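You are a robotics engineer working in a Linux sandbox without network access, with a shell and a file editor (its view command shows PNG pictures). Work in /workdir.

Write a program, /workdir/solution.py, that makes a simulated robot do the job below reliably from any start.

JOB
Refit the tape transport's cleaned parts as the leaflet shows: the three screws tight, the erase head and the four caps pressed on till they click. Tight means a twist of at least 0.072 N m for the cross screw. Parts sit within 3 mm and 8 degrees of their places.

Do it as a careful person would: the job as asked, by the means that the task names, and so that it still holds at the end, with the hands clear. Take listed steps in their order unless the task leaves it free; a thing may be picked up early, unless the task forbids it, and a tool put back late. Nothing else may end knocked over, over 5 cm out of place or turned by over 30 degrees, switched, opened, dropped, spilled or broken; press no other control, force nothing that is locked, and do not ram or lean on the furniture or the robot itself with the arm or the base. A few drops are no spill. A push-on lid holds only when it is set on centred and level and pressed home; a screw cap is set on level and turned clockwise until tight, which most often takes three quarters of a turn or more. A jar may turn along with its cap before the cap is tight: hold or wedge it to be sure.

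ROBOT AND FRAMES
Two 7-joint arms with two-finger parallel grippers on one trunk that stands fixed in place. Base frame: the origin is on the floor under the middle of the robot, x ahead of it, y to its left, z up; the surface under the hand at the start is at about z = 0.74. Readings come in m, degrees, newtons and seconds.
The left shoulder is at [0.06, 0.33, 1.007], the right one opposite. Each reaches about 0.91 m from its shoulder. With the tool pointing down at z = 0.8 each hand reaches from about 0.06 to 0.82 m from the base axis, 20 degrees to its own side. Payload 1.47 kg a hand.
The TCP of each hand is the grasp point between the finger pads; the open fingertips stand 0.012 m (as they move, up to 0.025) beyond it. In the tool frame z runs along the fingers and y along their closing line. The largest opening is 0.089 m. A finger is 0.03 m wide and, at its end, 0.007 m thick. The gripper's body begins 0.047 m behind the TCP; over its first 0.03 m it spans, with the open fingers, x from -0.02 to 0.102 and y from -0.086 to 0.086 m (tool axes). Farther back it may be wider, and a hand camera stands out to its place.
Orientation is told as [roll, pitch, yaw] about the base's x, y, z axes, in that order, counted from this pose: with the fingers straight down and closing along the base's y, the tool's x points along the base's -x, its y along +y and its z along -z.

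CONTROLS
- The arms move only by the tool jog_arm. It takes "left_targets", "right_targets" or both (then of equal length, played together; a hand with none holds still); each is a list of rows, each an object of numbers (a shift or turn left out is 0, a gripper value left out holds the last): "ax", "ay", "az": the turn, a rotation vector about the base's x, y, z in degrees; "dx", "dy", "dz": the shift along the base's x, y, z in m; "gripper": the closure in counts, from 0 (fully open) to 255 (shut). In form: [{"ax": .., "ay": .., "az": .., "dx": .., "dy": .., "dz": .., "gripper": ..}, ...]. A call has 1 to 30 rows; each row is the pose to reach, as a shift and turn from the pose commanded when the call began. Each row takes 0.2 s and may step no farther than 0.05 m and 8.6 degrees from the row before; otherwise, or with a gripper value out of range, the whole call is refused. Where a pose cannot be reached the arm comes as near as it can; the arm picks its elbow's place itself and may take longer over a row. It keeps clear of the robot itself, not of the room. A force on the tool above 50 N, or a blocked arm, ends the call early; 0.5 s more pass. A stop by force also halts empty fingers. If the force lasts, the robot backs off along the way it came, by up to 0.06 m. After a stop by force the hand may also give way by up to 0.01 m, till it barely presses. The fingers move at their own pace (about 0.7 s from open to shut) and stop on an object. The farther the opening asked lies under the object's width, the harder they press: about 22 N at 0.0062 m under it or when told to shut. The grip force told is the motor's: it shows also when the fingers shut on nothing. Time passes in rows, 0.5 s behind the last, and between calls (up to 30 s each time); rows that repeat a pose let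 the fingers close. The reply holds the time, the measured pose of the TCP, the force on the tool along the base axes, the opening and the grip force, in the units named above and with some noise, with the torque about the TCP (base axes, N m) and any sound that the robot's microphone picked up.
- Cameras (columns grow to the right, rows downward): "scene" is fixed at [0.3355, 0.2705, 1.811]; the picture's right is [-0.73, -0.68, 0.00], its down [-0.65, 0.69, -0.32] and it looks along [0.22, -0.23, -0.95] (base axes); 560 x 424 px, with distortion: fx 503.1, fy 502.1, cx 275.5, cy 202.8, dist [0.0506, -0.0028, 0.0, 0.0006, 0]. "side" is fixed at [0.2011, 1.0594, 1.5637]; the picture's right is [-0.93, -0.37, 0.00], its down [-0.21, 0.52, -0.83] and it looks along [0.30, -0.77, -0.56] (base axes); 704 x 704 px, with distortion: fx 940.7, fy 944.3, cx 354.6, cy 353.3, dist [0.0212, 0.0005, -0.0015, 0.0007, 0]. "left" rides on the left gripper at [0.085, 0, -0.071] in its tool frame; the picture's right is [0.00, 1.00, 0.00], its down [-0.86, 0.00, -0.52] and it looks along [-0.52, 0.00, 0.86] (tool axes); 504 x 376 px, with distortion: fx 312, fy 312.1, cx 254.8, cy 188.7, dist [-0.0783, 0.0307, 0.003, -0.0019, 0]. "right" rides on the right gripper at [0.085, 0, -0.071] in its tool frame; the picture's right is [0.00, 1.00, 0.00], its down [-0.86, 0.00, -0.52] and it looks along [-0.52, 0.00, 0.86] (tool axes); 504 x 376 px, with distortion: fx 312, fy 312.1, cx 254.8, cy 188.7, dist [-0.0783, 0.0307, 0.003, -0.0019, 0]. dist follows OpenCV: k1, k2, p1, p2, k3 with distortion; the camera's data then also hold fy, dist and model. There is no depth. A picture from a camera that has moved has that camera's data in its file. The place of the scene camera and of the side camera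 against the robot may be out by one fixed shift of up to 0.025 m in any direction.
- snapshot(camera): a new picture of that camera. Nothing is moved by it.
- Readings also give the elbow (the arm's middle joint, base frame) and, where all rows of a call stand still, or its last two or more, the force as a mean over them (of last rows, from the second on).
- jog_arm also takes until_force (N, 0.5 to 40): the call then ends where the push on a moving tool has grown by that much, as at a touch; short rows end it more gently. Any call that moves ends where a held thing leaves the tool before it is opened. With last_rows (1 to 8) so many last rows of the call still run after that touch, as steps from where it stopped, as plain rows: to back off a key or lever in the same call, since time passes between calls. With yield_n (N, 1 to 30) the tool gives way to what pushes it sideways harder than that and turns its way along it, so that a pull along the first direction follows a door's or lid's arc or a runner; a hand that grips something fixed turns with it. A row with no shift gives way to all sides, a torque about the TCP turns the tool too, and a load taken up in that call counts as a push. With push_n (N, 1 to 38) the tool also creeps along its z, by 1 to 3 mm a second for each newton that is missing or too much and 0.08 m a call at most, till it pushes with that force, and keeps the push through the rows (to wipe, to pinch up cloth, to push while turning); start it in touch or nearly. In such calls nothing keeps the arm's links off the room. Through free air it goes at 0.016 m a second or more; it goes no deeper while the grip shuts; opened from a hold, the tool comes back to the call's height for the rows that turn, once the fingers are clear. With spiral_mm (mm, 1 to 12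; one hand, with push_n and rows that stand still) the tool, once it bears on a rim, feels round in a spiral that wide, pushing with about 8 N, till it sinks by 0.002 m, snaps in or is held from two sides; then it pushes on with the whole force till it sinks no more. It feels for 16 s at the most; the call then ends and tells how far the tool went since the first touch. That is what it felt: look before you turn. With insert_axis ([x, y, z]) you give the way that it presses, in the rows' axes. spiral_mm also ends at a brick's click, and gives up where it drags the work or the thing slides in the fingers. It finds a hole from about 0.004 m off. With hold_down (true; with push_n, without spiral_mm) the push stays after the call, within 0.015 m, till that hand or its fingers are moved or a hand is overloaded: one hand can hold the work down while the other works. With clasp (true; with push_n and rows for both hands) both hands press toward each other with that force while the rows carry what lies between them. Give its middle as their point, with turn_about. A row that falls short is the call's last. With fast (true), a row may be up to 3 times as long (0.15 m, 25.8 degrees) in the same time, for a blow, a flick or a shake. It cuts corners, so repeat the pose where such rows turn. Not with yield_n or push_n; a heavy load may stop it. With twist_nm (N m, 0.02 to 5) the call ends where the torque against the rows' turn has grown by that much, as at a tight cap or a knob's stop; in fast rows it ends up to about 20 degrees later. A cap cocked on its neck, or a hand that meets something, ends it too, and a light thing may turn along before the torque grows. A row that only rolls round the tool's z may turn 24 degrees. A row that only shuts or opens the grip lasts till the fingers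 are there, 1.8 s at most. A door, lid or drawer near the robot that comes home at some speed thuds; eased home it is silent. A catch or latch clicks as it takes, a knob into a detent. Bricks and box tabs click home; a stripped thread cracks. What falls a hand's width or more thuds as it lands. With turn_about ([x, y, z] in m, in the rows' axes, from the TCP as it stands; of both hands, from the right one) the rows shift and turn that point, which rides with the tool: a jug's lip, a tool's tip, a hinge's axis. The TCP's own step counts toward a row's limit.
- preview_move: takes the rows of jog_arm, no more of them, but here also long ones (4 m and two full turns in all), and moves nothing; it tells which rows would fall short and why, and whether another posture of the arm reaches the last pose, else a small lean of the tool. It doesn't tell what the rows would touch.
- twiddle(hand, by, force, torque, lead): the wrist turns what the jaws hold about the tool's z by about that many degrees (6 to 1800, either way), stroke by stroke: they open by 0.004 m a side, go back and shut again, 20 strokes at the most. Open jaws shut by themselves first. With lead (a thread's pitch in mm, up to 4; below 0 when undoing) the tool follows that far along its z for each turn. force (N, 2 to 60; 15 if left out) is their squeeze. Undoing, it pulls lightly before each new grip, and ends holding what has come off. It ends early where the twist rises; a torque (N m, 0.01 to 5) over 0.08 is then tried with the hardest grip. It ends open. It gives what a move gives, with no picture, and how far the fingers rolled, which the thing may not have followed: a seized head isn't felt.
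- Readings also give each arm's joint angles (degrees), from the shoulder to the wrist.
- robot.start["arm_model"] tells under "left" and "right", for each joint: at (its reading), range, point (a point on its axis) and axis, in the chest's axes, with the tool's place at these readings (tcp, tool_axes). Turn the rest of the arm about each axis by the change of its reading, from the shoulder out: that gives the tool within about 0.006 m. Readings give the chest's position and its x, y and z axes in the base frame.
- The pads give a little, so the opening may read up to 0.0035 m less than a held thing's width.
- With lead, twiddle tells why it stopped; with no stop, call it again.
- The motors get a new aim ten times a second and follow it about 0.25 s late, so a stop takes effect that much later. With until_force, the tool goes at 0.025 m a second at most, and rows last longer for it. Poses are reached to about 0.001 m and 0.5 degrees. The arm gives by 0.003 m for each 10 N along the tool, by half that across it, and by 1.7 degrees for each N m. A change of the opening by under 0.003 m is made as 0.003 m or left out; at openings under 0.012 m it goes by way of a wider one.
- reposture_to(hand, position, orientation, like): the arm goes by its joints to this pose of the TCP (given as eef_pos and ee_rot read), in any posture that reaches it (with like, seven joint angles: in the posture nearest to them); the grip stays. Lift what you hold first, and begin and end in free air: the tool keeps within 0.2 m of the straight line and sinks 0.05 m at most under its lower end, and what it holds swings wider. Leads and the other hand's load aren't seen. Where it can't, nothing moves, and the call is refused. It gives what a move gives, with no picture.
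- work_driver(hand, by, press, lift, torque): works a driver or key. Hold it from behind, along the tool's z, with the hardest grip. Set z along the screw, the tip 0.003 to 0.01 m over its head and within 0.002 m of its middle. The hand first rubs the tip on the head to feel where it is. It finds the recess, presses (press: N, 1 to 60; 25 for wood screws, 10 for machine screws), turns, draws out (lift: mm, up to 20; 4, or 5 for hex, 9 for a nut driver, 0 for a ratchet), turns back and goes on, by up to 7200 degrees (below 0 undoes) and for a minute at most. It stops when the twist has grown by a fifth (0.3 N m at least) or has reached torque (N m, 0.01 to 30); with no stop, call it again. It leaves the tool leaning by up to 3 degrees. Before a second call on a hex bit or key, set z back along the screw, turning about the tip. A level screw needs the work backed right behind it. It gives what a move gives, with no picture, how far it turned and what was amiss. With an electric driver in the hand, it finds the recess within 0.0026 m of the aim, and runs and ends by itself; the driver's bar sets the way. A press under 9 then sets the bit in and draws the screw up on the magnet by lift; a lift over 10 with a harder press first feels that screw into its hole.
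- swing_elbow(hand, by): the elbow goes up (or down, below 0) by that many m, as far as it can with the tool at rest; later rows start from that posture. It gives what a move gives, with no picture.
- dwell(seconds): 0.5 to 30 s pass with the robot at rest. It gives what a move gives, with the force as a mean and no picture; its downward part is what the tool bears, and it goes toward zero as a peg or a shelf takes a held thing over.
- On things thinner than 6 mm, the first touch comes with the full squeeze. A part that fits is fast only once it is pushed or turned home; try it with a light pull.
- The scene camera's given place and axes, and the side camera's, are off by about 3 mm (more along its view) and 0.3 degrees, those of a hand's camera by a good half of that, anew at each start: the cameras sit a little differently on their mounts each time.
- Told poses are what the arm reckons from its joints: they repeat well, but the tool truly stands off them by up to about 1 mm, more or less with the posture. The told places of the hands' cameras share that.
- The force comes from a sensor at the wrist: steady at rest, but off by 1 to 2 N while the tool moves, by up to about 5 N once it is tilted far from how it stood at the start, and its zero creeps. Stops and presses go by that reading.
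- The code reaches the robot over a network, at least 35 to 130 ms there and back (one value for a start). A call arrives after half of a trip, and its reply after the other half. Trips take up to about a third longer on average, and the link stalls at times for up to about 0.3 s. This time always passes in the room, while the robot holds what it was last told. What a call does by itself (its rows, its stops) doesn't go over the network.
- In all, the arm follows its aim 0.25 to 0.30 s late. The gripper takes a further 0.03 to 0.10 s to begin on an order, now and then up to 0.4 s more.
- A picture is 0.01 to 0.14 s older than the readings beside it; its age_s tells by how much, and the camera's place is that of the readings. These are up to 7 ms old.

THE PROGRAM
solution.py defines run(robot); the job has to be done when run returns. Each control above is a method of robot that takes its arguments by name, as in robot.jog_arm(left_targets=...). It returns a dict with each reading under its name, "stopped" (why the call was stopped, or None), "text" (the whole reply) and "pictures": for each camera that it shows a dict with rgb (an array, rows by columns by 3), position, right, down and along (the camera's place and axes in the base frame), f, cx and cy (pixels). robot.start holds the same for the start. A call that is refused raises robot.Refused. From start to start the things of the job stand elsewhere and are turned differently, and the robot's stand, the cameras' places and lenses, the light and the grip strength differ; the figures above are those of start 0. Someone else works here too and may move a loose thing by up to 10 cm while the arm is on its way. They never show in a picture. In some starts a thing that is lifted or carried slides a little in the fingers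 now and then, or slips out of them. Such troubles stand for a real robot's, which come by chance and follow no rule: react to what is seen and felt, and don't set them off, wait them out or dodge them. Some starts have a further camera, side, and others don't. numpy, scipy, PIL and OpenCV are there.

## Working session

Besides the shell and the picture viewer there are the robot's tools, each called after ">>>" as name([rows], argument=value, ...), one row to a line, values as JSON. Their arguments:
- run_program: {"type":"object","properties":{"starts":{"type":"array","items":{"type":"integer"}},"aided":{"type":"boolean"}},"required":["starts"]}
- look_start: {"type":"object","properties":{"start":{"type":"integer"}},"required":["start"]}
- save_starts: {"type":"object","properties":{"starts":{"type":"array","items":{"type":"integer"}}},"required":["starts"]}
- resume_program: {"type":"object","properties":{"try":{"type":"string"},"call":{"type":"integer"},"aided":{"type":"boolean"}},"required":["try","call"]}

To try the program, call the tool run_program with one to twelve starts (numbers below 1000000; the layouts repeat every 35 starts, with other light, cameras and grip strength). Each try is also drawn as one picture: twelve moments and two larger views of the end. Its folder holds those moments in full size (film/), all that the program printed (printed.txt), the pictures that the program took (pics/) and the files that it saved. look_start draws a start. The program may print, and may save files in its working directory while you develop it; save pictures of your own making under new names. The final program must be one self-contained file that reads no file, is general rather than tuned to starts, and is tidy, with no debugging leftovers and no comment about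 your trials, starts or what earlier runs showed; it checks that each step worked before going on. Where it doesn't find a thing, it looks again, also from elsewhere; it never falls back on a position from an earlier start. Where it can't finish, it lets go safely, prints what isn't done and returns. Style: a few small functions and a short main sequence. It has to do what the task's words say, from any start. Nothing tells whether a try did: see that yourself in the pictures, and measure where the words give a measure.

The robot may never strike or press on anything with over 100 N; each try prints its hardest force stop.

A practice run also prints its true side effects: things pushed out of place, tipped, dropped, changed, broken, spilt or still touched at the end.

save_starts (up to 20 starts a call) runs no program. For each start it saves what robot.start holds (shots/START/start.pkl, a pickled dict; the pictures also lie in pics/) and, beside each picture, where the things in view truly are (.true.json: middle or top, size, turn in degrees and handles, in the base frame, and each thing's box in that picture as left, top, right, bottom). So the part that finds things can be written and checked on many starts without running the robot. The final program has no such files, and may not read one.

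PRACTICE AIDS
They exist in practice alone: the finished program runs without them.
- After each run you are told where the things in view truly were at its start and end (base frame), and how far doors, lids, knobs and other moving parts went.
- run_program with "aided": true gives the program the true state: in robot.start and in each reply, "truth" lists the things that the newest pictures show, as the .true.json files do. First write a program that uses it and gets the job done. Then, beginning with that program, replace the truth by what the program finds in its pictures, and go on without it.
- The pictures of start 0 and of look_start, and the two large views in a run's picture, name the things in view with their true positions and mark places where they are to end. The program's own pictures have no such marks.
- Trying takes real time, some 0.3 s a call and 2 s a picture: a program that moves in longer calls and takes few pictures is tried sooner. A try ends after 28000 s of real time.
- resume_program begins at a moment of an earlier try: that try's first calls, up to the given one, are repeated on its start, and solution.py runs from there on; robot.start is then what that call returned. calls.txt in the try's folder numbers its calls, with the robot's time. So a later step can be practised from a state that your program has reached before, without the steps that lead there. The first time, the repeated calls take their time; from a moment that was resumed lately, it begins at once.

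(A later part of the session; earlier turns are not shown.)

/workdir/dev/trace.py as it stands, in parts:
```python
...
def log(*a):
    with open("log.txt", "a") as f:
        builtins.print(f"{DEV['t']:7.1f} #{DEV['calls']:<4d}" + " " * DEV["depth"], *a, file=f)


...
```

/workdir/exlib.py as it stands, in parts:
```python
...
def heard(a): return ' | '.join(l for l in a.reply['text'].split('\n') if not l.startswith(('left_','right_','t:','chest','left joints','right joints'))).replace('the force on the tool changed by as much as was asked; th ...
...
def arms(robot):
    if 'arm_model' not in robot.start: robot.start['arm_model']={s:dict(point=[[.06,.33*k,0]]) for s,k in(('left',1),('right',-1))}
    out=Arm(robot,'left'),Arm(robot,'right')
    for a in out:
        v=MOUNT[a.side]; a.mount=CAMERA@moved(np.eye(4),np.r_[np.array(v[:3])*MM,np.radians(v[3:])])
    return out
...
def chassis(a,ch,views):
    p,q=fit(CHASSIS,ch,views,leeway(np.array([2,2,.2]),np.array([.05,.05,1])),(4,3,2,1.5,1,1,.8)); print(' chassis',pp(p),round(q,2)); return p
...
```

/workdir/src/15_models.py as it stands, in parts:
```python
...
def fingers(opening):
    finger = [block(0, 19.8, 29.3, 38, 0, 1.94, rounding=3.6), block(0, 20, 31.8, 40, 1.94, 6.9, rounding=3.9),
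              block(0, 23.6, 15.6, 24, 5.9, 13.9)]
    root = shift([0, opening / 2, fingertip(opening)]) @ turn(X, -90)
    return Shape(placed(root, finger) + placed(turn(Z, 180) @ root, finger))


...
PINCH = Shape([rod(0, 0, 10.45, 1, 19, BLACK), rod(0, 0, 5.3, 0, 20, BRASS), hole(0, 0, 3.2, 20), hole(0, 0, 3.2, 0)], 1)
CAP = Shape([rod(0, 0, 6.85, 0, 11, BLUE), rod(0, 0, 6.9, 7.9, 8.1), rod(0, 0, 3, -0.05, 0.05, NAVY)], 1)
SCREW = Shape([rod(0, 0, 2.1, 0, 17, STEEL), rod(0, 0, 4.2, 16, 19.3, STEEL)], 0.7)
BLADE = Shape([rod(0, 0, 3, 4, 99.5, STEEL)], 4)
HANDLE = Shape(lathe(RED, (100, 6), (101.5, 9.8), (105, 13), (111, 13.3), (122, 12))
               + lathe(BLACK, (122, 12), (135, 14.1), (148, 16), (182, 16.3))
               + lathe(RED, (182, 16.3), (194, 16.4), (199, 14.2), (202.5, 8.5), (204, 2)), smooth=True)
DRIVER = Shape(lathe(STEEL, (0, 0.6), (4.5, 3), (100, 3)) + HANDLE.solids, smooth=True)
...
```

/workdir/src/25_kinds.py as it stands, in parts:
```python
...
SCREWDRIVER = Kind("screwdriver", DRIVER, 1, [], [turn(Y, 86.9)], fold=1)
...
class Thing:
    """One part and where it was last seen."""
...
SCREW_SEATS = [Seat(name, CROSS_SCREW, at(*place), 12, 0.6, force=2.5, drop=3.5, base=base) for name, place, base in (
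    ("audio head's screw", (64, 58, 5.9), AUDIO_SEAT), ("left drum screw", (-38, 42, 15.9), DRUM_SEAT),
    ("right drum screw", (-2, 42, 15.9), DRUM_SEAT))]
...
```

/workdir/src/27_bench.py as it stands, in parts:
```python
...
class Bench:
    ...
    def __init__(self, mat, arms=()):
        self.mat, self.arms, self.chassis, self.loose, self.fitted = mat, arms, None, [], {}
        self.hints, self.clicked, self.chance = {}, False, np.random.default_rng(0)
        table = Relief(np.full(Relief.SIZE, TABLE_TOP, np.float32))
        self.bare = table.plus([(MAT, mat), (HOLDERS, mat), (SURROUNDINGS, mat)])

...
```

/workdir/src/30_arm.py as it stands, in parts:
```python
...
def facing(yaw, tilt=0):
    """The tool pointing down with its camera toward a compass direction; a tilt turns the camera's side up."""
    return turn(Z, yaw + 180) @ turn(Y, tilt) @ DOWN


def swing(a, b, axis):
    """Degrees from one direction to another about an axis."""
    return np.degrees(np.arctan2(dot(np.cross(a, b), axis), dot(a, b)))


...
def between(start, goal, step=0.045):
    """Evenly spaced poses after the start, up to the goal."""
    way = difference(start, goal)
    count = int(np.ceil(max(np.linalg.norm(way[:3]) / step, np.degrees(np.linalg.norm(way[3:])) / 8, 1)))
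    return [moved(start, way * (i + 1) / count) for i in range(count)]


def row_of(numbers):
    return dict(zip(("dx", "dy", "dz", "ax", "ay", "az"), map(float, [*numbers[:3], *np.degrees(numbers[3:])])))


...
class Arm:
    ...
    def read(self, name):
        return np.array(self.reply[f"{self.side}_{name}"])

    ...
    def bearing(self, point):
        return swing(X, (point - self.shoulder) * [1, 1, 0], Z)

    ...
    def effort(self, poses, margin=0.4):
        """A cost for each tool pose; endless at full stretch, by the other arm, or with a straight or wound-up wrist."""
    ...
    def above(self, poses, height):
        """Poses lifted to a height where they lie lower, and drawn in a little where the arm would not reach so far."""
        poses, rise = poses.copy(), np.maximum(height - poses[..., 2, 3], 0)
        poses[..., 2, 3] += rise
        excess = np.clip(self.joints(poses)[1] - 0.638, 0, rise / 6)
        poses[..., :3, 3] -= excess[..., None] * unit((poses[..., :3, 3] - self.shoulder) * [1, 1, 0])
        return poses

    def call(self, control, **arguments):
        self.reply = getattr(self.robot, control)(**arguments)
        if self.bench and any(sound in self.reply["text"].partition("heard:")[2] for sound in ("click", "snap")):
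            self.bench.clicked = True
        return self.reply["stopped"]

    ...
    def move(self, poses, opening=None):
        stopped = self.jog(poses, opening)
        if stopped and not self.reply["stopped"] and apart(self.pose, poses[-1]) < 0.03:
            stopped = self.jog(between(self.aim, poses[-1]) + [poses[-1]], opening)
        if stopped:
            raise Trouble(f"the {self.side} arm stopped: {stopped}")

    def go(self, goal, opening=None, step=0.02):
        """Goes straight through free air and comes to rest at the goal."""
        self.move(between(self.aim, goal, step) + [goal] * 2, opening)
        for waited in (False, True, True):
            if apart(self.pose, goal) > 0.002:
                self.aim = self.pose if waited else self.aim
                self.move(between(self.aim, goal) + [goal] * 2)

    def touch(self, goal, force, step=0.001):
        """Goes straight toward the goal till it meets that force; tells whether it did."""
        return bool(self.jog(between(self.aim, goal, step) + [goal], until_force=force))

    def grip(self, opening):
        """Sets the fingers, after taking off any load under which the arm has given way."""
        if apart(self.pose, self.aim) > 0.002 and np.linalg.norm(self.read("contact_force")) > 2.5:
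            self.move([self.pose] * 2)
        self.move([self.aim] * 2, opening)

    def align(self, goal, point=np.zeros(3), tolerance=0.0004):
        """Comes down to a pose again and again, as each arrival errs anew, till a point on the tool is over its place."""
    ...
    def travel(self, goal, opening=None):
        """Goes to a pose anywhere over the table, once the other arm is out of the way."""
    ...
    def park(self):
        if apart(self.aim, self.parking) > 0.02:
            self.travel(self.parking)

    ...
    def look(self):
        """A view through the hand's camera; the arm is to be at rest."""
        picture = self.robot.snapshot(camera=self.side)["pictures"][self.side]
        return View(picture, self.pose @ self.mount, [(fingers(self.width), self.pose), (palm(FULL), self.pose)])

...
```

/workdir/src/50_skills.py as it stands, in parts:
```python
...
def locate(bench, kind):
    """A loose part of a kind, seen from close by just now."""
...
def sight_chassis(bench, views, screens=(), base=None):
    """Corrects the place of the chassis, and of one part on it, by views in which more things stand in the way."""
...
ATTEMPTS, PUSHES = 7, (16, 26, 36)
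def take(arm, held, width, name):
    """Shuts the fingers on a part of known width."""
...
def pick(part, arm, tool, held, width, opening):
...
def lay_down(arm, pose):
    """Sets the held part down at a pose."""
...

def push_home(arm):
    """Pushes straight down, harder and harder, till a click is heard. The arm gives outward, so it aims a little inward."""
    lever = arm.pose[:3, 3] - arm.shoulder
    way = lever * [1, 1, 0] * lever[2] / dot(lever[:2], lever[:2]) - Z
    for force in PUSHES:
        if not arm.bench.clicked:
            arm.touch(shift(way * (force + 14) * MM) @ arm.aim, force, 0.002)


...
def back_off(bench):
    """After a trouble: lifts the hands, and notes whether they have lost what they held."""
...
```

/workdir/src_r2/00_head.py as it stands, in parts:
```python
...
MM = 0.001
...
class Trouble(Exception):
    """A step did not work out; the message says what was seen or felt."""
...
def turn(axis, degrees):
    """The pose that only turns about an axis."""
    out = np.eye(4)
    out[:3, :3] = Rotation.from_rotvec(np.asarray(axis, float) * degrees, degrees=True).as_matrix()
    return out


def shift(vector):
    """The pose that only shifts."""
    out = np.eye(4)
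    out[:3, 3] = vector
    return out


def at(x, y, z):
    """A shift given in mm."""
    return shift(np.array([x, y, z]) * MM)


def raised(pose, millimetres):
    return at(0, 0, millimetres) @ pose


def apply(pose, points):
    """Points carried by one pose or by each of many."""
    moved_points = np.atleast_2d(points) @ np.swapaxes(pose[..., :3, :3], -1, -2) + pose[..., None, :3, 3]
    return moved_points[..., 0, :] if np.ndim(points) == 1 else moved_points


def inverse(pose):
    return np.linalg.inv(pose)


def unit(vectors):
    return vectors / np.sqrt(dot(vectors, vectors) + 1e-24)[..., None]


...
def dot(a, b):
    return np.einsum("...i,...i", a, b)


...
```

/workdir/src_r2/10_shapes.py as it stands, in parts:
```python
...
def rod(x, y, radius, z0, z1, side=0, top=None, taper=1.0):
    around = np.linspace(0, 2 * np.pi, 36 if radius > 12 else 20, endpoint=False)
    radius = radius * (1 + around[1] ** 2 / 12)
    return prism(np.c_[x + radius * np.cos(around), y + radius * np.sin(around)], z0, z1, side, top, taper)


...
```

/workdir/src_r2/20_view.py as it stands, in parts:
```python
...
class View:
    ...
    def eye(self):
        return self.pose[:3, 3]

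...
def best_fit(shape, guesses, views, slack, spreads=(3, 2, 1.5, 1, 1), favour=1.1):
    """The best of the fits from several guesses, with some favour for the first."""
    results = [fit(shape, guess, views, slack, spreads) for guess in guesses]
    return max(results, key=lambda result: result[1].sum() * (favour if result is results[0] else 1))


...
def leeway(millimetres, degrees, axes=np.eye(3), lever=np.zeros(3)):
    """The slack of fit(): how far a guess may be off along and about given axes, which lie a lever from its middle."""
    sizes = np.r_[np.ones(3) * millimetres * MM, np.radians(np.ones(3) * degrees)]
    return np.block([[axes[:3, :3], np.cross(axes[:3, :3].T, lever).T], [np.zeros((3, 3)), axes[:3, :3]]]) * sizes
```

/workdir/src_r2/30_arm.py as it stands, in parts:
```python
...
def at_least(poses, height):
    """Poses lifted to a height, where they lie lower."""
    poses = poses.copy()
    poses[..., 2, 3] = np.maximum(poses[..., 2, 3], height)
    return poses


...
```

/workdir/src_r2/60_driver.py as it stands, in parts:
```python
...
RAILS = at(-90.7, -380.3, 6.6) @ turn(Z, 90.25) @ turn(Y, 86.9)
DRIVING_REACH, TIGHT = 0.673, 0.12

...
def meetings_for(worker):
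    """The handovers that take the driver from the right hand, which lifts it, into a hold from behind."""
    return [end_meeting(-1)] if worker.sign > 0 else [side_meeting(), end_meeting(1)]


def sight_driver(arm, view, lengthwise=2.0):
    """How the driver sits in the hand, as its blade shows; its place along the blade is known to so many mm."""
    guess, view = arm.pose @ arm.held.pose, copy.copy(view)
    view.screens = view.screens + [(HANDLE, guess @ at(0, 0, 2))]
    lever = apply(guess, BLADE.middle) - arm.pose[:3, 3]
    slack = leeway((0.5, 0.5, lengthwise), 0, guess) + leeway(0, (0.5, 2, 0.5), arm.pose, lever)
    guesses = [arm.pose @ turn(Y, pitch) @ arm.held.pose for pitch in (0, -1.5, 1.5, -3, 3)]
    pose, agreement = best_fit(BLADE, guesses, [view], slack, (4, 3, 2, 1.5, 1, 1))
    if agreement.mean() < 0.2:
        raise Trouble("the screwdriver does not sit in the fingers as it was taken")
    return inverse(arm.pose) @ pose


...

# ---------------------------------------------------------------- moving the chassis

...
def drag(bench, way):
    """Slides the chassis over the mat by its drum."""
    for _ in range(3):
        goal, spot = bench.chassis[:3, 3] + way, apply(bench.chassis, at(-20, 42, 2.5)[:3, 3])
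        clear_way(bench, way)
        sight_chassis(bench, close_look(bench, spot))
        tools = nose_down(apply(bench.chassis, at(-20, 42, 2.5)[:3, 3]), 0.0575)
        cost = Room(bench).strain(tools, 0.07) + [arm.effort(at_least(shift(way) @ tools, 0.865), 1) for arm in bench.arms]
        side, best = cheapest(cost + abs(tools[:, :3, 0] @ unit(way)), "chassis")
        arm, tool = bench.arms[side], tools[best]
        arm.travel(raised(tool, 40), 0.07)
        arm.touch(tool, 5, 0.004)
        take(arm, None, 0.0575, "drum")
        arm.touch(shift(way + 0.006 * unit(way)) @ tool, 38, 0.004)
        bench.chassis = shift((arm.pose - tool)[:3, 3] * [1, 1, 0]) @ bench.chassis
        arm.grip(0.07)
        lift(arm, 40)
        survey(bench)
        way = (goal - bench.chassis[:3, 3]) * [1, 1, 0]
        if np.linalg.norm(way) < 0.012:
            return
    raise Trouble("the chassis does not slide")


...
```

```bash
cd /workdir && python - <<'E'
def sub(path, old, new, count=1):
    s=open(path).read()
    assert s.count(old)>=1, (path, old)
    open(path,'w').write(s.replace(old,new,count))
sub('/workdir/src/15_models.py','rod(0, 0, 6.9, 7.9, 8.1)','rod(0, 0, 6.9, 7, 7.2)')
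D='/workdir/src/60_driver.py'
s=open(D).read()
a=s.index('def sight_driver'); b=s.index('# ---------------------------------------------------------------- moving the chassis')
new='''def sight_driver(arm, views):
    """Corrects how the driver sits in the hand, by its blade. Only from behind does its tip show, which tells the pitch."""
    guess, views = arm.held.pose, [copy.copy(view) for view in views]
    for view in views:
        view.pose, view.screens = arm.mount, [(fingers(arm.width), np.eye(4)), (HANDLE, guess @ at(0, 0, 2))]
    pitches = range(-4, 5) if guess[2, 3] > 0.1 else [0]
    guesses = [turn(np.cross(guess[:3, 2], Y), skew) @ turn(Y, pitch) @ guess for skew in (0, -1.5, 1.5, -3, 3) for pitch in pitches]
    slack = leeway((0.3, 0.3, 0.05), 0, guess) + leeway(0, (1, 0.2 * len(pitches), 1), lever=apply(guess, BLADE.middle))
    pose, agreement = best_fit(BLADE, guesses, views, slack, favour=1)
    if agreement.mean() < 0.2:
        raise Trouble("the screwdriver does not sit in the fingers as it was taken")
    arm.held.pose = pose


def hand_over(bench, meeting, step):
    """Passes the driver to the other hand, a step on or back in the chain of handovers."""
    giver = next(arm for arm in bench.arms if arm.held)
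    taker, (station, hold), (target, new_hold) = giver.other, meeting[giver.sign], meeting[-giver.sign]
    giver.travel(station @ hold @ inverse(giver.held.pose))
    sight_driver(giver, [giver.look()])
    target = giver.pose @ giver.held.pose @ inverse(station @ hold) @ target
    taker.travel(target @ at(0, 0, -70), 0.05)
    try:
        if taker.touch(target, 5, 0.005):
            raise Trouble("the hand met the screwdriver too early")
        take(taker, Thing(SCREWDRIVER, new_hold), HANDLE_WIDTH, "screwdriver")
        giver.held, bench.handovers = None, bench.handovers + step
        giver.grip(0.05)
    finally:
        free = giver if taker.held else taker
        free.go(free.aim @ at(0, 0, -70))
        free.park()


def pass_driver(bench, meetings, count):
    """Passes the driver on or back till so many of the handovers lie behind it."""
    while step := int(np.sign(count - bench.handovers)):
        hand_over(bench, meetings[bench.handovers + min(step, 0)], step)


def fetch_driver(bench, hold):
    driver, bench.handovers = locate(bench, SCREWDRIVER), 0
    pick(driver, bench.arms[1], driver.pose @ inverse(hold), Thing(SCREWDRIVER, hold), HANDLE_WIDTH, 0.046)


def stow_driver(bench):
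    """Lays the driver between its rails."""
    arm, home = bench.arms[1], bench.mat @ RAILS
    arm.travel(raised(home @ inverse(arm.held.pose), 60))
    sight_driver(arm, [arm.look()])
    lay_down(arm, home)


def stroke_poses(arm, point):
    """The tool's poses in a clockwise stroke with the driver's tip at a point, leaning no more than the arm's reach asks."""
    blade, outward = shift(arm.held.pose[:3, 3]), unit((point - arm.shoulder) * [1, 1, 0])
    blade[:3, :3] = Rotation.align_vectors([-arm.held.pose[:3, 2]], [Z])[0].as_matrix()
    rolls = np.array([facing(arm.bearing(point) - roll) for roll in np.linspace(-STROKE / 2, STROKE / 2, 24)])
    for lean in range(15):
        tools = shift(point) @ turn(np.cross(outward, Z), lean) @ rolls @ inverse(blade)
        if np.isfinite(arm.effort(raised(tools, HOVER))).all():
            return tools
    raise Trouble("a screw is out of reach")


def aim_driver(arm, spot):
    """Brings the driver over a spot of the chassis and sights both anew; gives that spot in the base frame."""
    bench, views = arm.bench, [arm.look()]
    arm.travel(raised(stroke_poses(arm, apply(bench.chassis, spot))[0], HOVER))
    views.append(arm.look())
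    sight_driver(arm, views)
    sight_chassis(bench, views[1:], [(DRIVER, arm.pose @ arm.held.pose)])
    return apply(bench.chassis, spot)


def gauge(arm):
    """Measures how far the driver's tip stands out, by a light touch on the plate of the chassis."""
    spot = aim_driver(arm, np.array([22, 28, 30]) * MM) - 0.03 * Z
    tool = stroke_poses(arm, spot)[0]
    arm.move(between(arm.aim, raised(tool, 18), 0.02))
    if not arm.touch(raised(tool, -15), 3, 0.002):
        raise Trouble("the screwdriver's tip meets nothing")
    arm.held.pose = shift(Z * (apply(arm.pose, arm.held.pose[:3, 3]) - spot)[2]) @ arm.held.pose
    arm.go(raised(tool, 30 + HOVER))


def stroke(arm, head):
    """Sets the driver on a screw and turns it clockwise; tells whether the twist stopped it with the screw right down."""
    tools, tip = stroke_poses(arm, head), arm.held.pose[:3, 3]
    arm.align(raised(tools[0], 2.5), tip, 0.0009)
    arm.touch(raised(tools[0], -9), 4)
    log("touch", (apply(arm.pose, tip) - head) / MM)  # dev
    spin, inward = np.radians(STROKE) * tools[0][:3, :3] @ -arm.held.pose[:3, 2], 0.002 * (giving_way(arm, head) + Z)
    rows = [row_of(np.r_[(tool - tools[0])[:3, 3] + min(6 * share, 1) * inward, share * spin])
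            for tool, share in zip(tools, np.linspace(0, 1, len(tools)))]
    stopped = arm.call("jog_arm", **{f"{arm.side}_targets": rows[1:]}, push_n=10, twist_nm=TIGHT)
    depth = (head - apply(arm.pose, tip))[2] / MM
    log("end", (apply(arm.pose, tip) - head) / MM, "rolled", (swing(arm.pose[:3, 0], tools[0][:3, 0], Z) + 30) % 360 - 30)  # dev
    draw_out(arm, head)
    return "torque" in (stopped or "") and 4 < depth < 6.8


def draw_out(arm, head):
    """Lifts the driver clear of a screw."""
    arm.aim = arm.pose
    arm.go(raised(arm.aim, HOVER + (head - apply(arm.aim, arm.held.pose[:3, 3]))[2] / MM), step=0.012)


def work(arm, head):
    """Leaves a screw to the robot's own driving, which feels for the recess; tells whether it came tight."""
    arm.align(raised(stroke_poses(arm, head)[0], 3), arm.held.pose[:3, 3], 0.0009)
    try:
        stopped = arm.call("work_driver", hand=arm.side, by=270, press=12, lift=4, torque=TIGHT)
    except arm.robot.Refused:
        stopped = arm.call("dwell", seconds=0.5)
    draw_out(arm, head)
    return "twist has grown" in (stopped or "")


def tighten(arm, seat):
    """Drives a screw that stands in its hole till the twist shows that it is tight."""
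    head = apply(seat.pose, 0.0193 * Z)
    for strokes in (11, 6):
        gauge(arm)
        if any(drive(arm, aim_driver(arm, head)) for drive in [stroke] * strokes + [work] * 2):
            return
    raise Trouble(f"the {seat.name} does not come tight")


def tighten_screws(bench, worker):
    """Fetches the driver, tightens the screws and puts it back."""
    slack, meetings, last = [seat for seat in SCREW_SEATS if seat in bench.fitted], meetings_for(worker), None
    for tries_left in range(ATTEMPTS, -1, -1):
        try:
            if not any(arm.held for arm in bench.arms):
                fetch_driver(bench, meetings[0][-1][1])
            while slack and tries_left > 1:
                pass_driver(bench, meetings, len(meetings))
                tighten(worker, slack[0])
                slack.pop(0)
            pass_driver(bench, meetings, 0)
            stow_driver(bench)
        except Trouble as trouble:
            last = trouble
            back_off(bench)
        else:
            if not slack:
                return
            break
    raise Trouble(last)


'''
s=s[:a]+new+s[b:]
s=s.replace('DRIVING_REACH, TIGHT = 0.673, 0.12','HANDLE_WIDTH, DRIVING_REACH, HOVER, STROKE, TIGHT = 0.0315, 0.673, 18, 190, 0.12')
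s=s.replace('arm.effort(at_least(shift(way) @ tools, 0.865), 1)','arm.effort(arm.above(shift(way) @ tools, 0.875), 1)').replace('way + 0.006 * unit(way)','way + 0.013 * unit(way)')
open(D,'w').write(s)
S='/workdir/src/50_skills.py'
sub(S,'''def push_home(arm):
    """Pushes straight down, harder and harder, till a click is heard. The arm gives outward, so it aims a little inward."""
    lever = arm.pose[:3, 3] - arm.shoulder
    way = lever * [1, 1, 0] * lever[2] / dot(lever[:2], lever[:2]) - Z
    for force in PUSHES:
''','''def giving_way(arm, point):
    """Where to aim for a straight push down at a point: a little inward, as the arm gives outward."""
    lever = point - arm.shoulder
    return lever * [1, 1, 0] * lever[2] / dot(lever[:2], lever[:2]) - Z


def push_home(arm):
    """Pushes straight down, harder and harder, till a click is heard."""
    way = giving_way(arm, arm.pose[:3, 3])
    for force in PUSHES:
''')
sub('/workdir/src/27_bench.py','self.hints, self.clicked, self.chance = {}, False, np.random.default_rng(0)','self.hints, self.clicked, self.handovers, self.chance = {}, False, 0, np.random.default_rng(0)')
E
cat tools/mock.py | sed -n 1,200p
```

```text
"""Offline stand-in for the robot: kinematics, a crude renderer and trivial contact rules (for finding program errors only)."""
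import warnings; warnings.simplefilter("ignore")
import sys,os,time,pickle,traceback
sys.path.insert(0,'/workdir/tools')
from dev import *
from rel import things
M=env(); globals().update({k:v for k,v in M.items() if k[0]!='_' and k not in('np','cv2','side','run')})
MATC=np.array([.80,1,.72])*80
def rgb(t): gm=np.exp(np.log(88)+t[2]); return np.array([gm*np.exp(t[0]-.11),gm,gm*np.exp(t[1]-.28)])-8
COL={c:rgb(m) for c,(m,_) in TINTS.items()}; COL[0]=rgb((.19,.03,.2)); COL['mat']=rgb((0,0,0)); COL['wood']=rgb(WOOD); COL['hole']=np.array([15.,15,15])
class Refused(Exception): pass
class Obj:
    def __init__(s,kind,pose): s.kind,s.shape,s.pose,s.seat,s.turned,s.clicked=kind,kind.shape,pose,None,0,False
class Robot:
    Refused=Refused
    def __init__(s,n,seed=0):
        s.rng=np.random.default_rng(seed+n); T=things(n%35); s.t=0; s.calls=0; s.pics=0; s.notes=[]
        st=pickle.load(open(f'/workdir/shots/{n%35}/start.pkl','rb')); s.cam=st['pictures']['left']; s.start=dict(st)
        w=sorted([t['centre'] for t in T if 'washer' in t['name']],key=lambda c:c[1]); c=[t for t in T if 'chassis' in t['name']][0]
        cand=[shift([w[0][0]+.011,w[0][1]-dy,MAT_TOP]) for dy in(.19,.25)]
        s.mat=cand[0] if len(w)>1 and abs(w[1][1]-w[0][1]-.06)<.01 else min(cand,key=lambda m:abs(m[1,3]-c['centre'][1]))
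        s.chassis=shift([*c['centre'][:2],PLATE_TOP])@turn(Z,c['yaw']); s.bare=Bench(s.mat).bare; s.objs=[Obj(SCREWDRIVER,s.mat@RAILS)]
        for t in T:
            k=[k for k in LOOSE_KINDS if k.name in t['name']]
            if k: s.put(k[0],t['centre'],t['yaw'],turn(Y,90*round(t['tilt']/90)))
        for k in LOOSE_KINDS:
            while sum(o.kind is k for o in s.objs)<k.count:
                p=s.mat[:3,3]+np.r_[s.rng.uniform(-.25,.12),s.rng.uniform(-.44,.48),0]; r=s.relief().widened(22)
                if r.under(p)-s.bare.widened(-22).under(p)<.001: s.put(k,p,s.rng.uniform(0,360),k.rests[s.rng.integers(len(k.rests))])
        s.arm={a:Arm(s,a) for a in('left','right')}; s.pose={a:s.arm[a].pose for a in s.arm}; s.cmd=dict(s.pose); s.w={a:FULL for a in s.arm}; s.held={a:None for a in s.arm}
        s.mount={a:CAMERA@moved(np.eye(4),s.rng.normal(size=6)*[.001,.001,.001,.002,.002,.002]) for a in s.arm}; s.sound=''
        px=np.indices((376,504)).reshape(2,-1)[::-1].T.astype(float); c=s.cam
        f=cv2.undistortPoints(px[:,None],np.array([[c['f'],0,c['cx']],[0,c['fy'],c['cy']],[0,0,1]]),c['dist'])[:,0]; s.rays=np.float32(np.c_[f,np.ones(len(f))].reshape(376,504,3))
        s.chassis0=s.chassis.copy()
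    def put(s,k,c,yaw,rest): s.objs.append(Obj(k,laid(k.shape,rest,np.array([[c[0],c[1],yaw,0,0]]),s.bare)[0]))
    def note(s,x):
        if not s.notes or s.notes[-1]!=x: s.notes.append(x); print(f'   MOCK t={s.t:.0f}',x,flush=True)
    def relief(s,but=()): return s.bare.plus([(CHASSIS,s.chassis)]+[(o.shape,o.pose) for o in s.objs if o not in but])
    def reply(s,stopped=None):
        r=dict(stopped=stopped,t=round(s.t,1),text=s.sound); s.sound=''; s.calls+=1
        for a,p in s.pose.items():
            r[a+'_eef_pos']=p[:3,3].round(4); r[a+'_ee_rot']=Rotation.from_matrix((p@DOWN)[:3,:3]).as_euler('xyz',degrees=True).round(1); r[a+'_width']=round(s.w[a],4)
            r[a+'_joint angles']=s.arm[a].joints(p)[0].round(1); r[a+'_contact_force']=np.zeros(3); r[a+'_wrist_torque']=np.zeros(3); r[a+'_finger_force']=0
        return r
    def dwell(s,seconds): s.t+=seconds; return s.reply()
    def snapshot(s,camera):
        s.pics+=1; s.t+=.1; P=s.pose[camera]@s.mount[camera]; v=View(dict(s.cam,rgb=np.zeros((376,504,3),np.uint8)),P); R=s.rays@np.float32(P[:3,:3].T)
        depth=(TABLE_TOP-P[2,3])/np.minimum(R[...,2],-1e-3); img=np.empty((376,504,3),np.float32); img[:]=COL['wood']
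        items=[(MAT,s.mat),(HOLDERS,s.mat),(CHASSIS,s.chassis)]+[(o.shape,o.pose) for o in s.objs]+[(f(round(s.w[a],4)),s.pose[a]) for a in s.arm for f in(fingers,palm)]
        for shape,pose in items:
            back=inverse(pose); eye=apply(back,v.eye); ends=[*shape.starts[1:],len(shape.offsets)]
            for sol,a,b in zip(shape.solids,shape.starts,ends):
                C=apply(pose,np.vstack([sol[0][0],sol[1][0]])); d=(C-v.eye)@P[:3,2]
                if d.max()<.01: continue
                u=v.project(C); x0,y0,x1,y1=(0,0,504,376) if d.min()<.02 or shape.radius>.1 and np.ptp(C,axis=0).max()>.1 else np.clip([*(u.min(0)-3),*(u.max(0)+4)],0,[504,376,504,376]).astype(int)
                if x1<=x0 or y1<=y0: continue
                N=np.float32(shape.normals[a:b]@back[:3,:3]); room=np.float32(shape.offsets[a:b]-shape.normals[a:b]@eye); den=R[y0:y1,x0:x1]@N.T; t=room/(den+1e-12)
                tin=np.where(den<0,t,-9); f=tin.argmax(-1); tin=tin.max(-1); hit=(tin<np.where(den>0,t,9).min(-1))&(tin>.01)&(tin<depth[y0:y1,x0:x1])
                thin=np.linalg.norm(sol[0][0][-1]-sol[1][0][0])<.0002 and not sol[0][1]
                col=np.array([COL['hole'] if thin else COL['mat'] if shape is MAT else COL[BLACK]*.6 if len(shape.solids)==6 and shape.radius>.02 and not c and shape is not DRUM else COL[c] for _,c in sol])*(.55+.45*np.clip(N@[.15,.1,1],0,1)+.08*N[:,0])[:,None]
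                depth[y0:y1,x0:x1][hit]=tin[hit]; img[y0:y1,x0:x1][hit]=col[f[hit]]
        img=cv2.GaussianBlur(img,(0,0),.7)+s.rng.normal(size=img.shape)*1.5
        return dict(s.reply(),pictures={camera:dict(s.cam,rgb=np.uint8(np.clip(img,0,255)))})
    def reposture_to(s,hand,position,orientation,like):
        p=shift(position); p[:3,:3]=Rotation.from_euler('xyz',orientation,degrees=True).as_matrix(); s.pose[hand]=s.cmd[hand]=p@DOWN; s.t+=3; return s.reply()
    def seat_of(s,o):
        best=None
        for seat in [DRUM_SEAT,AUDIO_SEAT,*SCREW_SEATS,*LATER_SEATS]:
            h=s.chassis@seat.pose; p=o.pose
            if seat.kind is not o.kind or any(x.seat is seat for x in s.objs if x is not o): continue
            if p[2,2]<0 and len(o.kind.turns)>o.kind.fold: p=p@o.kind.turns[1]
            d=np.linalg.norm((p-h)[:2,3])
            if d<.008 and p[2,2]>.99: best=seat,h,d,(p-h)[2,3]
        return best
    def blocked(s,a,ground,last):
        "what the hand or its load is in touch with"
        p,o=s.pose[a],s.held[a] and s.held[a][0]
        if o is not None and o!='chassis':
            m=s.seat_of(o)
            if m:
                seat,h,d,z=m
                if d>.001 and z<seat.entry*MM-.0005: return 'rim'
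                if z<0:
                    if seat.clicks and not o.clicked: o.clicked=True; s.sound='heard: a click'
                    return 'seat'
            elif o.kind is SCREWDRIVER and s.screw_at(o):
                sc=s.screw_at(o); head=apply(sc.pose,.0193*Z)
                if o.pose[2,3]<head[2]-(.0025 if np.linalg.norm((o.pose[:3,3]-head)[:2])<.002 else 0): return 'screw'
            elif ground.clearance(apply(o.pose,o.shape.feet))<-.0003: return 'load'
        if ground.clearance(apply(p,fingers(round(s.w[a],4)).edge_points))<-.0008: return 'fingers'
        if ground.clearance(apply(p,body_points(round(s.w[a],4))))<0: return 'body'
        b='left' if a=='right' else 'right'
        if np.linalg.norm((p-s.pose[b])[:3,3])<.6:
            Q=apply(inverse(s.pose[b])@p,np.vstack([body_points(round(s.w[a],4)),fingers(round(s.w[a],4)).feet]))
            d=min(sh.distance(Q).min() for sh in(WRIST,palm(round(s.w[b],4)),fingers(round(s.w[b],4))))
            if d<.003: return 'other hand %.0f'%(d*1e3)
    def screw_at(s,o): return next((x for x in s.objs if x.kind is CROSS_SCREW and x.seat and np.linalg.norm((x.pose-o.pose)[:2,3])<.0045),None)
    def set(s,a,p):
        s.pose[a]=p
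        if s.held[a]:
            o,rel=s.held[a]
            if o=='chassis':
                new=shift(((p@rel)-s.chassis)[:3,3]*[1,1,0])
                for x in s.objs:
                    if x.seat: x.pose=new@x.pose
                s.chassis=new@s.chassis
            else: o.pose=p@rel
    def fingers_to(s,a,w):
        p=s.pose[a]; other=s.held['left' if a=='right' else 'right']
        if s.held[a] and w>s.w[a]+.002:
            o=s.held[a][0]; s.held[a]=None
            if o!='chassis' and not(other and other[0] is o):
                m=s.seat_of(o)
                if m and m[2]<.0012 and m[3]<m[0].entry*MM:
                    o.seat=m[0]; up=o.pose if o.pose[2,2]>0 else o.pose@o.kind.turns[1]; o.pose=raised(shift(m[1][:3,3])@turn(Z,swing(X,up[:3,0],Z)),0); s.note('seated '+m[0].name)
                else:
                    drop=s.relief([o]).clearance(apply(o.pose,o.shape.feet)); o.pose=raised(o.pose,-drop*1e3); s.note(f'laid {o.kind.name} drop {drop*1e3:.1f}')
        elif not s.held[a] and w<s.w[a]:
            for o in s.objs+['chassis']:
                shape,pose=(CHASSIS,s.chassis) if o=='chassis' else (o.shape,o.pose)
                Q=apply(inverse(p)@pose,np.vstack([shape.edge_points,shape.skin_points])); tip=fingertip(s.w[a])
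                for _ in range(2):
                    m=(abs(Q[:,0])<.0147)&(Q[:,2]<tip)&(Q[:,2]>tip-.038)&(abs(Q[:,1])<s.w[a]/2+.001)
                    if m.sum()>3: tip=fingertip(np.ptp(Q[m,1]))
                if m.sum()>3 and np.ptp(Q[m,1])>w:
                    if o!='chassis':
                        o.seat=None
                        if not(other and other[0] is o): o.pose=shift(-p[:3,1]*(Q[m,1].max()+Q[m,1].min())/2)@o.pose
                        pose=o.pose
                    s.held[a]=(o,inverse(p)@pose); w=np.ptp(Q[m,1])-.0006; break
        if s.held[a] and w<.003: return
        s.w[a]=w
    def work_driver(s,hand,by,press,lift,torque):
        sc=s.screw_at(s.held[hand][0]); s.t+=30; sc.turned=min(sc.turned+by,1350); sc.pose[2,3]=PLATE_TOP+sc.seat.pose[2,3]-.0029*sc.turned/1350
        return s.reply('the twist has grown' if sc.turned>=1350 else None)
    def jog_arm(s,left_targets=None,right_targets=None,until_force=None,push_n=None,twist_nm=None):
        a,rows=('left',left_targets) if left_targets else ('right',right_targets); base=s.cmd[a]; last=np.zeros(6); stopped=None
        if not 0<len(rows)<=30: raise Refused('rows')
        steps=[np.array([r.get(k,0) for k in('dx','dy','dz','ax','ay','az')])*[1,1,1,*[np.pi/180]*3] for r in rows]; goals=[moved(base,x) for x in steps]
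        for p,q in zip([base]+goals,goals):
            d=difference(p,q); pure=np.linalg.norm(np.cross(d[3:],p[:3,2]))<.003 and np.linalg.norm(d[:3])<1e-4
            if np.linalg.norm(d[:3])>.05 or np.degrees(np.linalg.norm(d[3:]))>(24.01 if pure else 8.6): raise Refused(f'step too long {d}')
        ground=s.relief([h[0] for h in s.held.values() if h]); noise=shift(s.rng.normal(size=3)*.0002) if abs(steps[-1]).max()>0 and not until_force else np.eye(4)
        if s.held[a] and s.held[a][0]=='chassis': ground=s.bare
        for r,q in zip(rows,goals):
            J,span=s.arm[a].joints(q); s.t+=max(.2,np.linalg.norm((q-s.cmd[a])[:3,3])/.025*bool(until_force))
            if span>.6489 or abs(J[6])>175 and s.pics>1 or abs(J[4])>175 or abs(J[0])>175: s.note(f'UNREACHABLE {a} {pp(q)} {J.round()} {span:.3f}'); break
            for p in between(s.cmd[a],q,.0004 if until_force else .01):
                was=s.pose[a]; s.set(a,noise@p); s.cmd[a]=p; b=s.blocked(a,ground,was)
                if b and until_force and p[2,3]<=was[2,3]+1e-4:
                    stopped='force'
                    if b not in('seat','screw'): s.note(f'touch {b}')
                    break
                if b and p[2,3]<was[2,3]+.0005 and np.linalg.norm((p-was)[:3,3])>.001: s.note(f'COLLISION {a} {b} at {pp(p)}')
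            if stopped: break
            if push_n and s.screw_at(s.held[a][0]):
                o=s.held[a][0]; sc=s.screw_at(o); deg=np.degrees(np.linalg.norm(steps[0][3:]))
                if o.pose[2,3]<apply(sc.pose,.0193*Z)[2]-.0015: sc.turned+=deg; sc.pose=raised(sc.pose,-deg/1350*2.9)
                if sc.turned>1350: stopped='twist'; s.note('tight '+sc.seat.name); break
            if 'gripper' in r: s.fingers_to(a,FULL*(1-r['gripper']/255))
        s.t+=.6; return s.reply(stopped)
if __name__=='__main__':
    src=open(sys.argv[1]).read()
    for n in map(int,sys.argv[2].split(',')):
        d=f'/workdir/mock/{n}'; os.system(f'rm -rf {d}; mkdir -p {d}'); os.chdir(d); r=Robot(n); G={'__name__':'solution'}; t0=time.process_time(); print('== layout',n,flush=True)
        exec(compile(src,'solution.py','exec'),G)
        try: G['run'](r)
        except Exception: traceback.print_exc(limit=-6,file=sys.stdout)
        print(f'== layout {n}: t={r.t:.0f} calls {r.calls} pics {r.pics} cpu {time.process_time()-t0:.0f} seated',sum(bool(o.seat) for o in r.objs),'of 19; tight',[round(o.turned) for o in r.objs if o.kind is CROSS_SCREW],'driver off',round(apart(r.objs[0].pose,r.mat@RAILS)*1e3),'chassis off',((r.chassis-r.chassis0)[:2,3]*1e3).round(),flush=True)
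```

```bash
cd /workdir; ls; ls src tools dev; wc -l src/*; cat mk.sh
```

```text
dev
ex1.py
ex10.py
ex11.py
ex12.py
ex2.py
ex3.py
ex4.py
ex5.py
ex6.py
ex7.py
ex8.py
ex9.py
exarm.py
exdrv.py
exlib.py
exscrew.py
exturn.py
exwork.py
fit
m1.py
mk.sh
mock
pics
runs
shots
solution.py
src
src_r2
start0
tools
v
dev:
round1.py
round2.py
trace.py

src:
00_head.py
10_shapes.py
15_models.py
20_view.py
22_colour.py
25_kinds.py
27_bench.py
30_arm.py
40_plan.py
50_skills.py
60_driver.py
70_main.py

tools:
base.py
bundle.py
dev.py
fits.py
harness.py
insp.py
ld.py
lg.sh
maps.py
mock.py
mont.py
mos.py
ov.py
plans.py
reinsp.py
rel.py
replan.py
restock.py
rt.py
sh.py
snaps.py
tab.py
variants.py
   82 src/00_head.py
  114 src/10_shapes.py
   72 src/15_models.py
  113 src/20_view.py
   54 src/22_colour.py
  119 src/25_kinds.py
  245 src/27_bench.py
  227 src/30_arm.py
  113 src/40_plan.py
  338 src/50_skills.py
  256 src/60_driver.py
   31 src/70_main.py
 1764 total
# sh mk.sh dev [extra files] | sh mk.sh final
if [ "$1" = final ]; then cat src/*.py | grep -v '# dev$' > solution.py
else shift; cat src/*.py "$@" dev/trace.py > ${OUT:-solution.py}; fi
```

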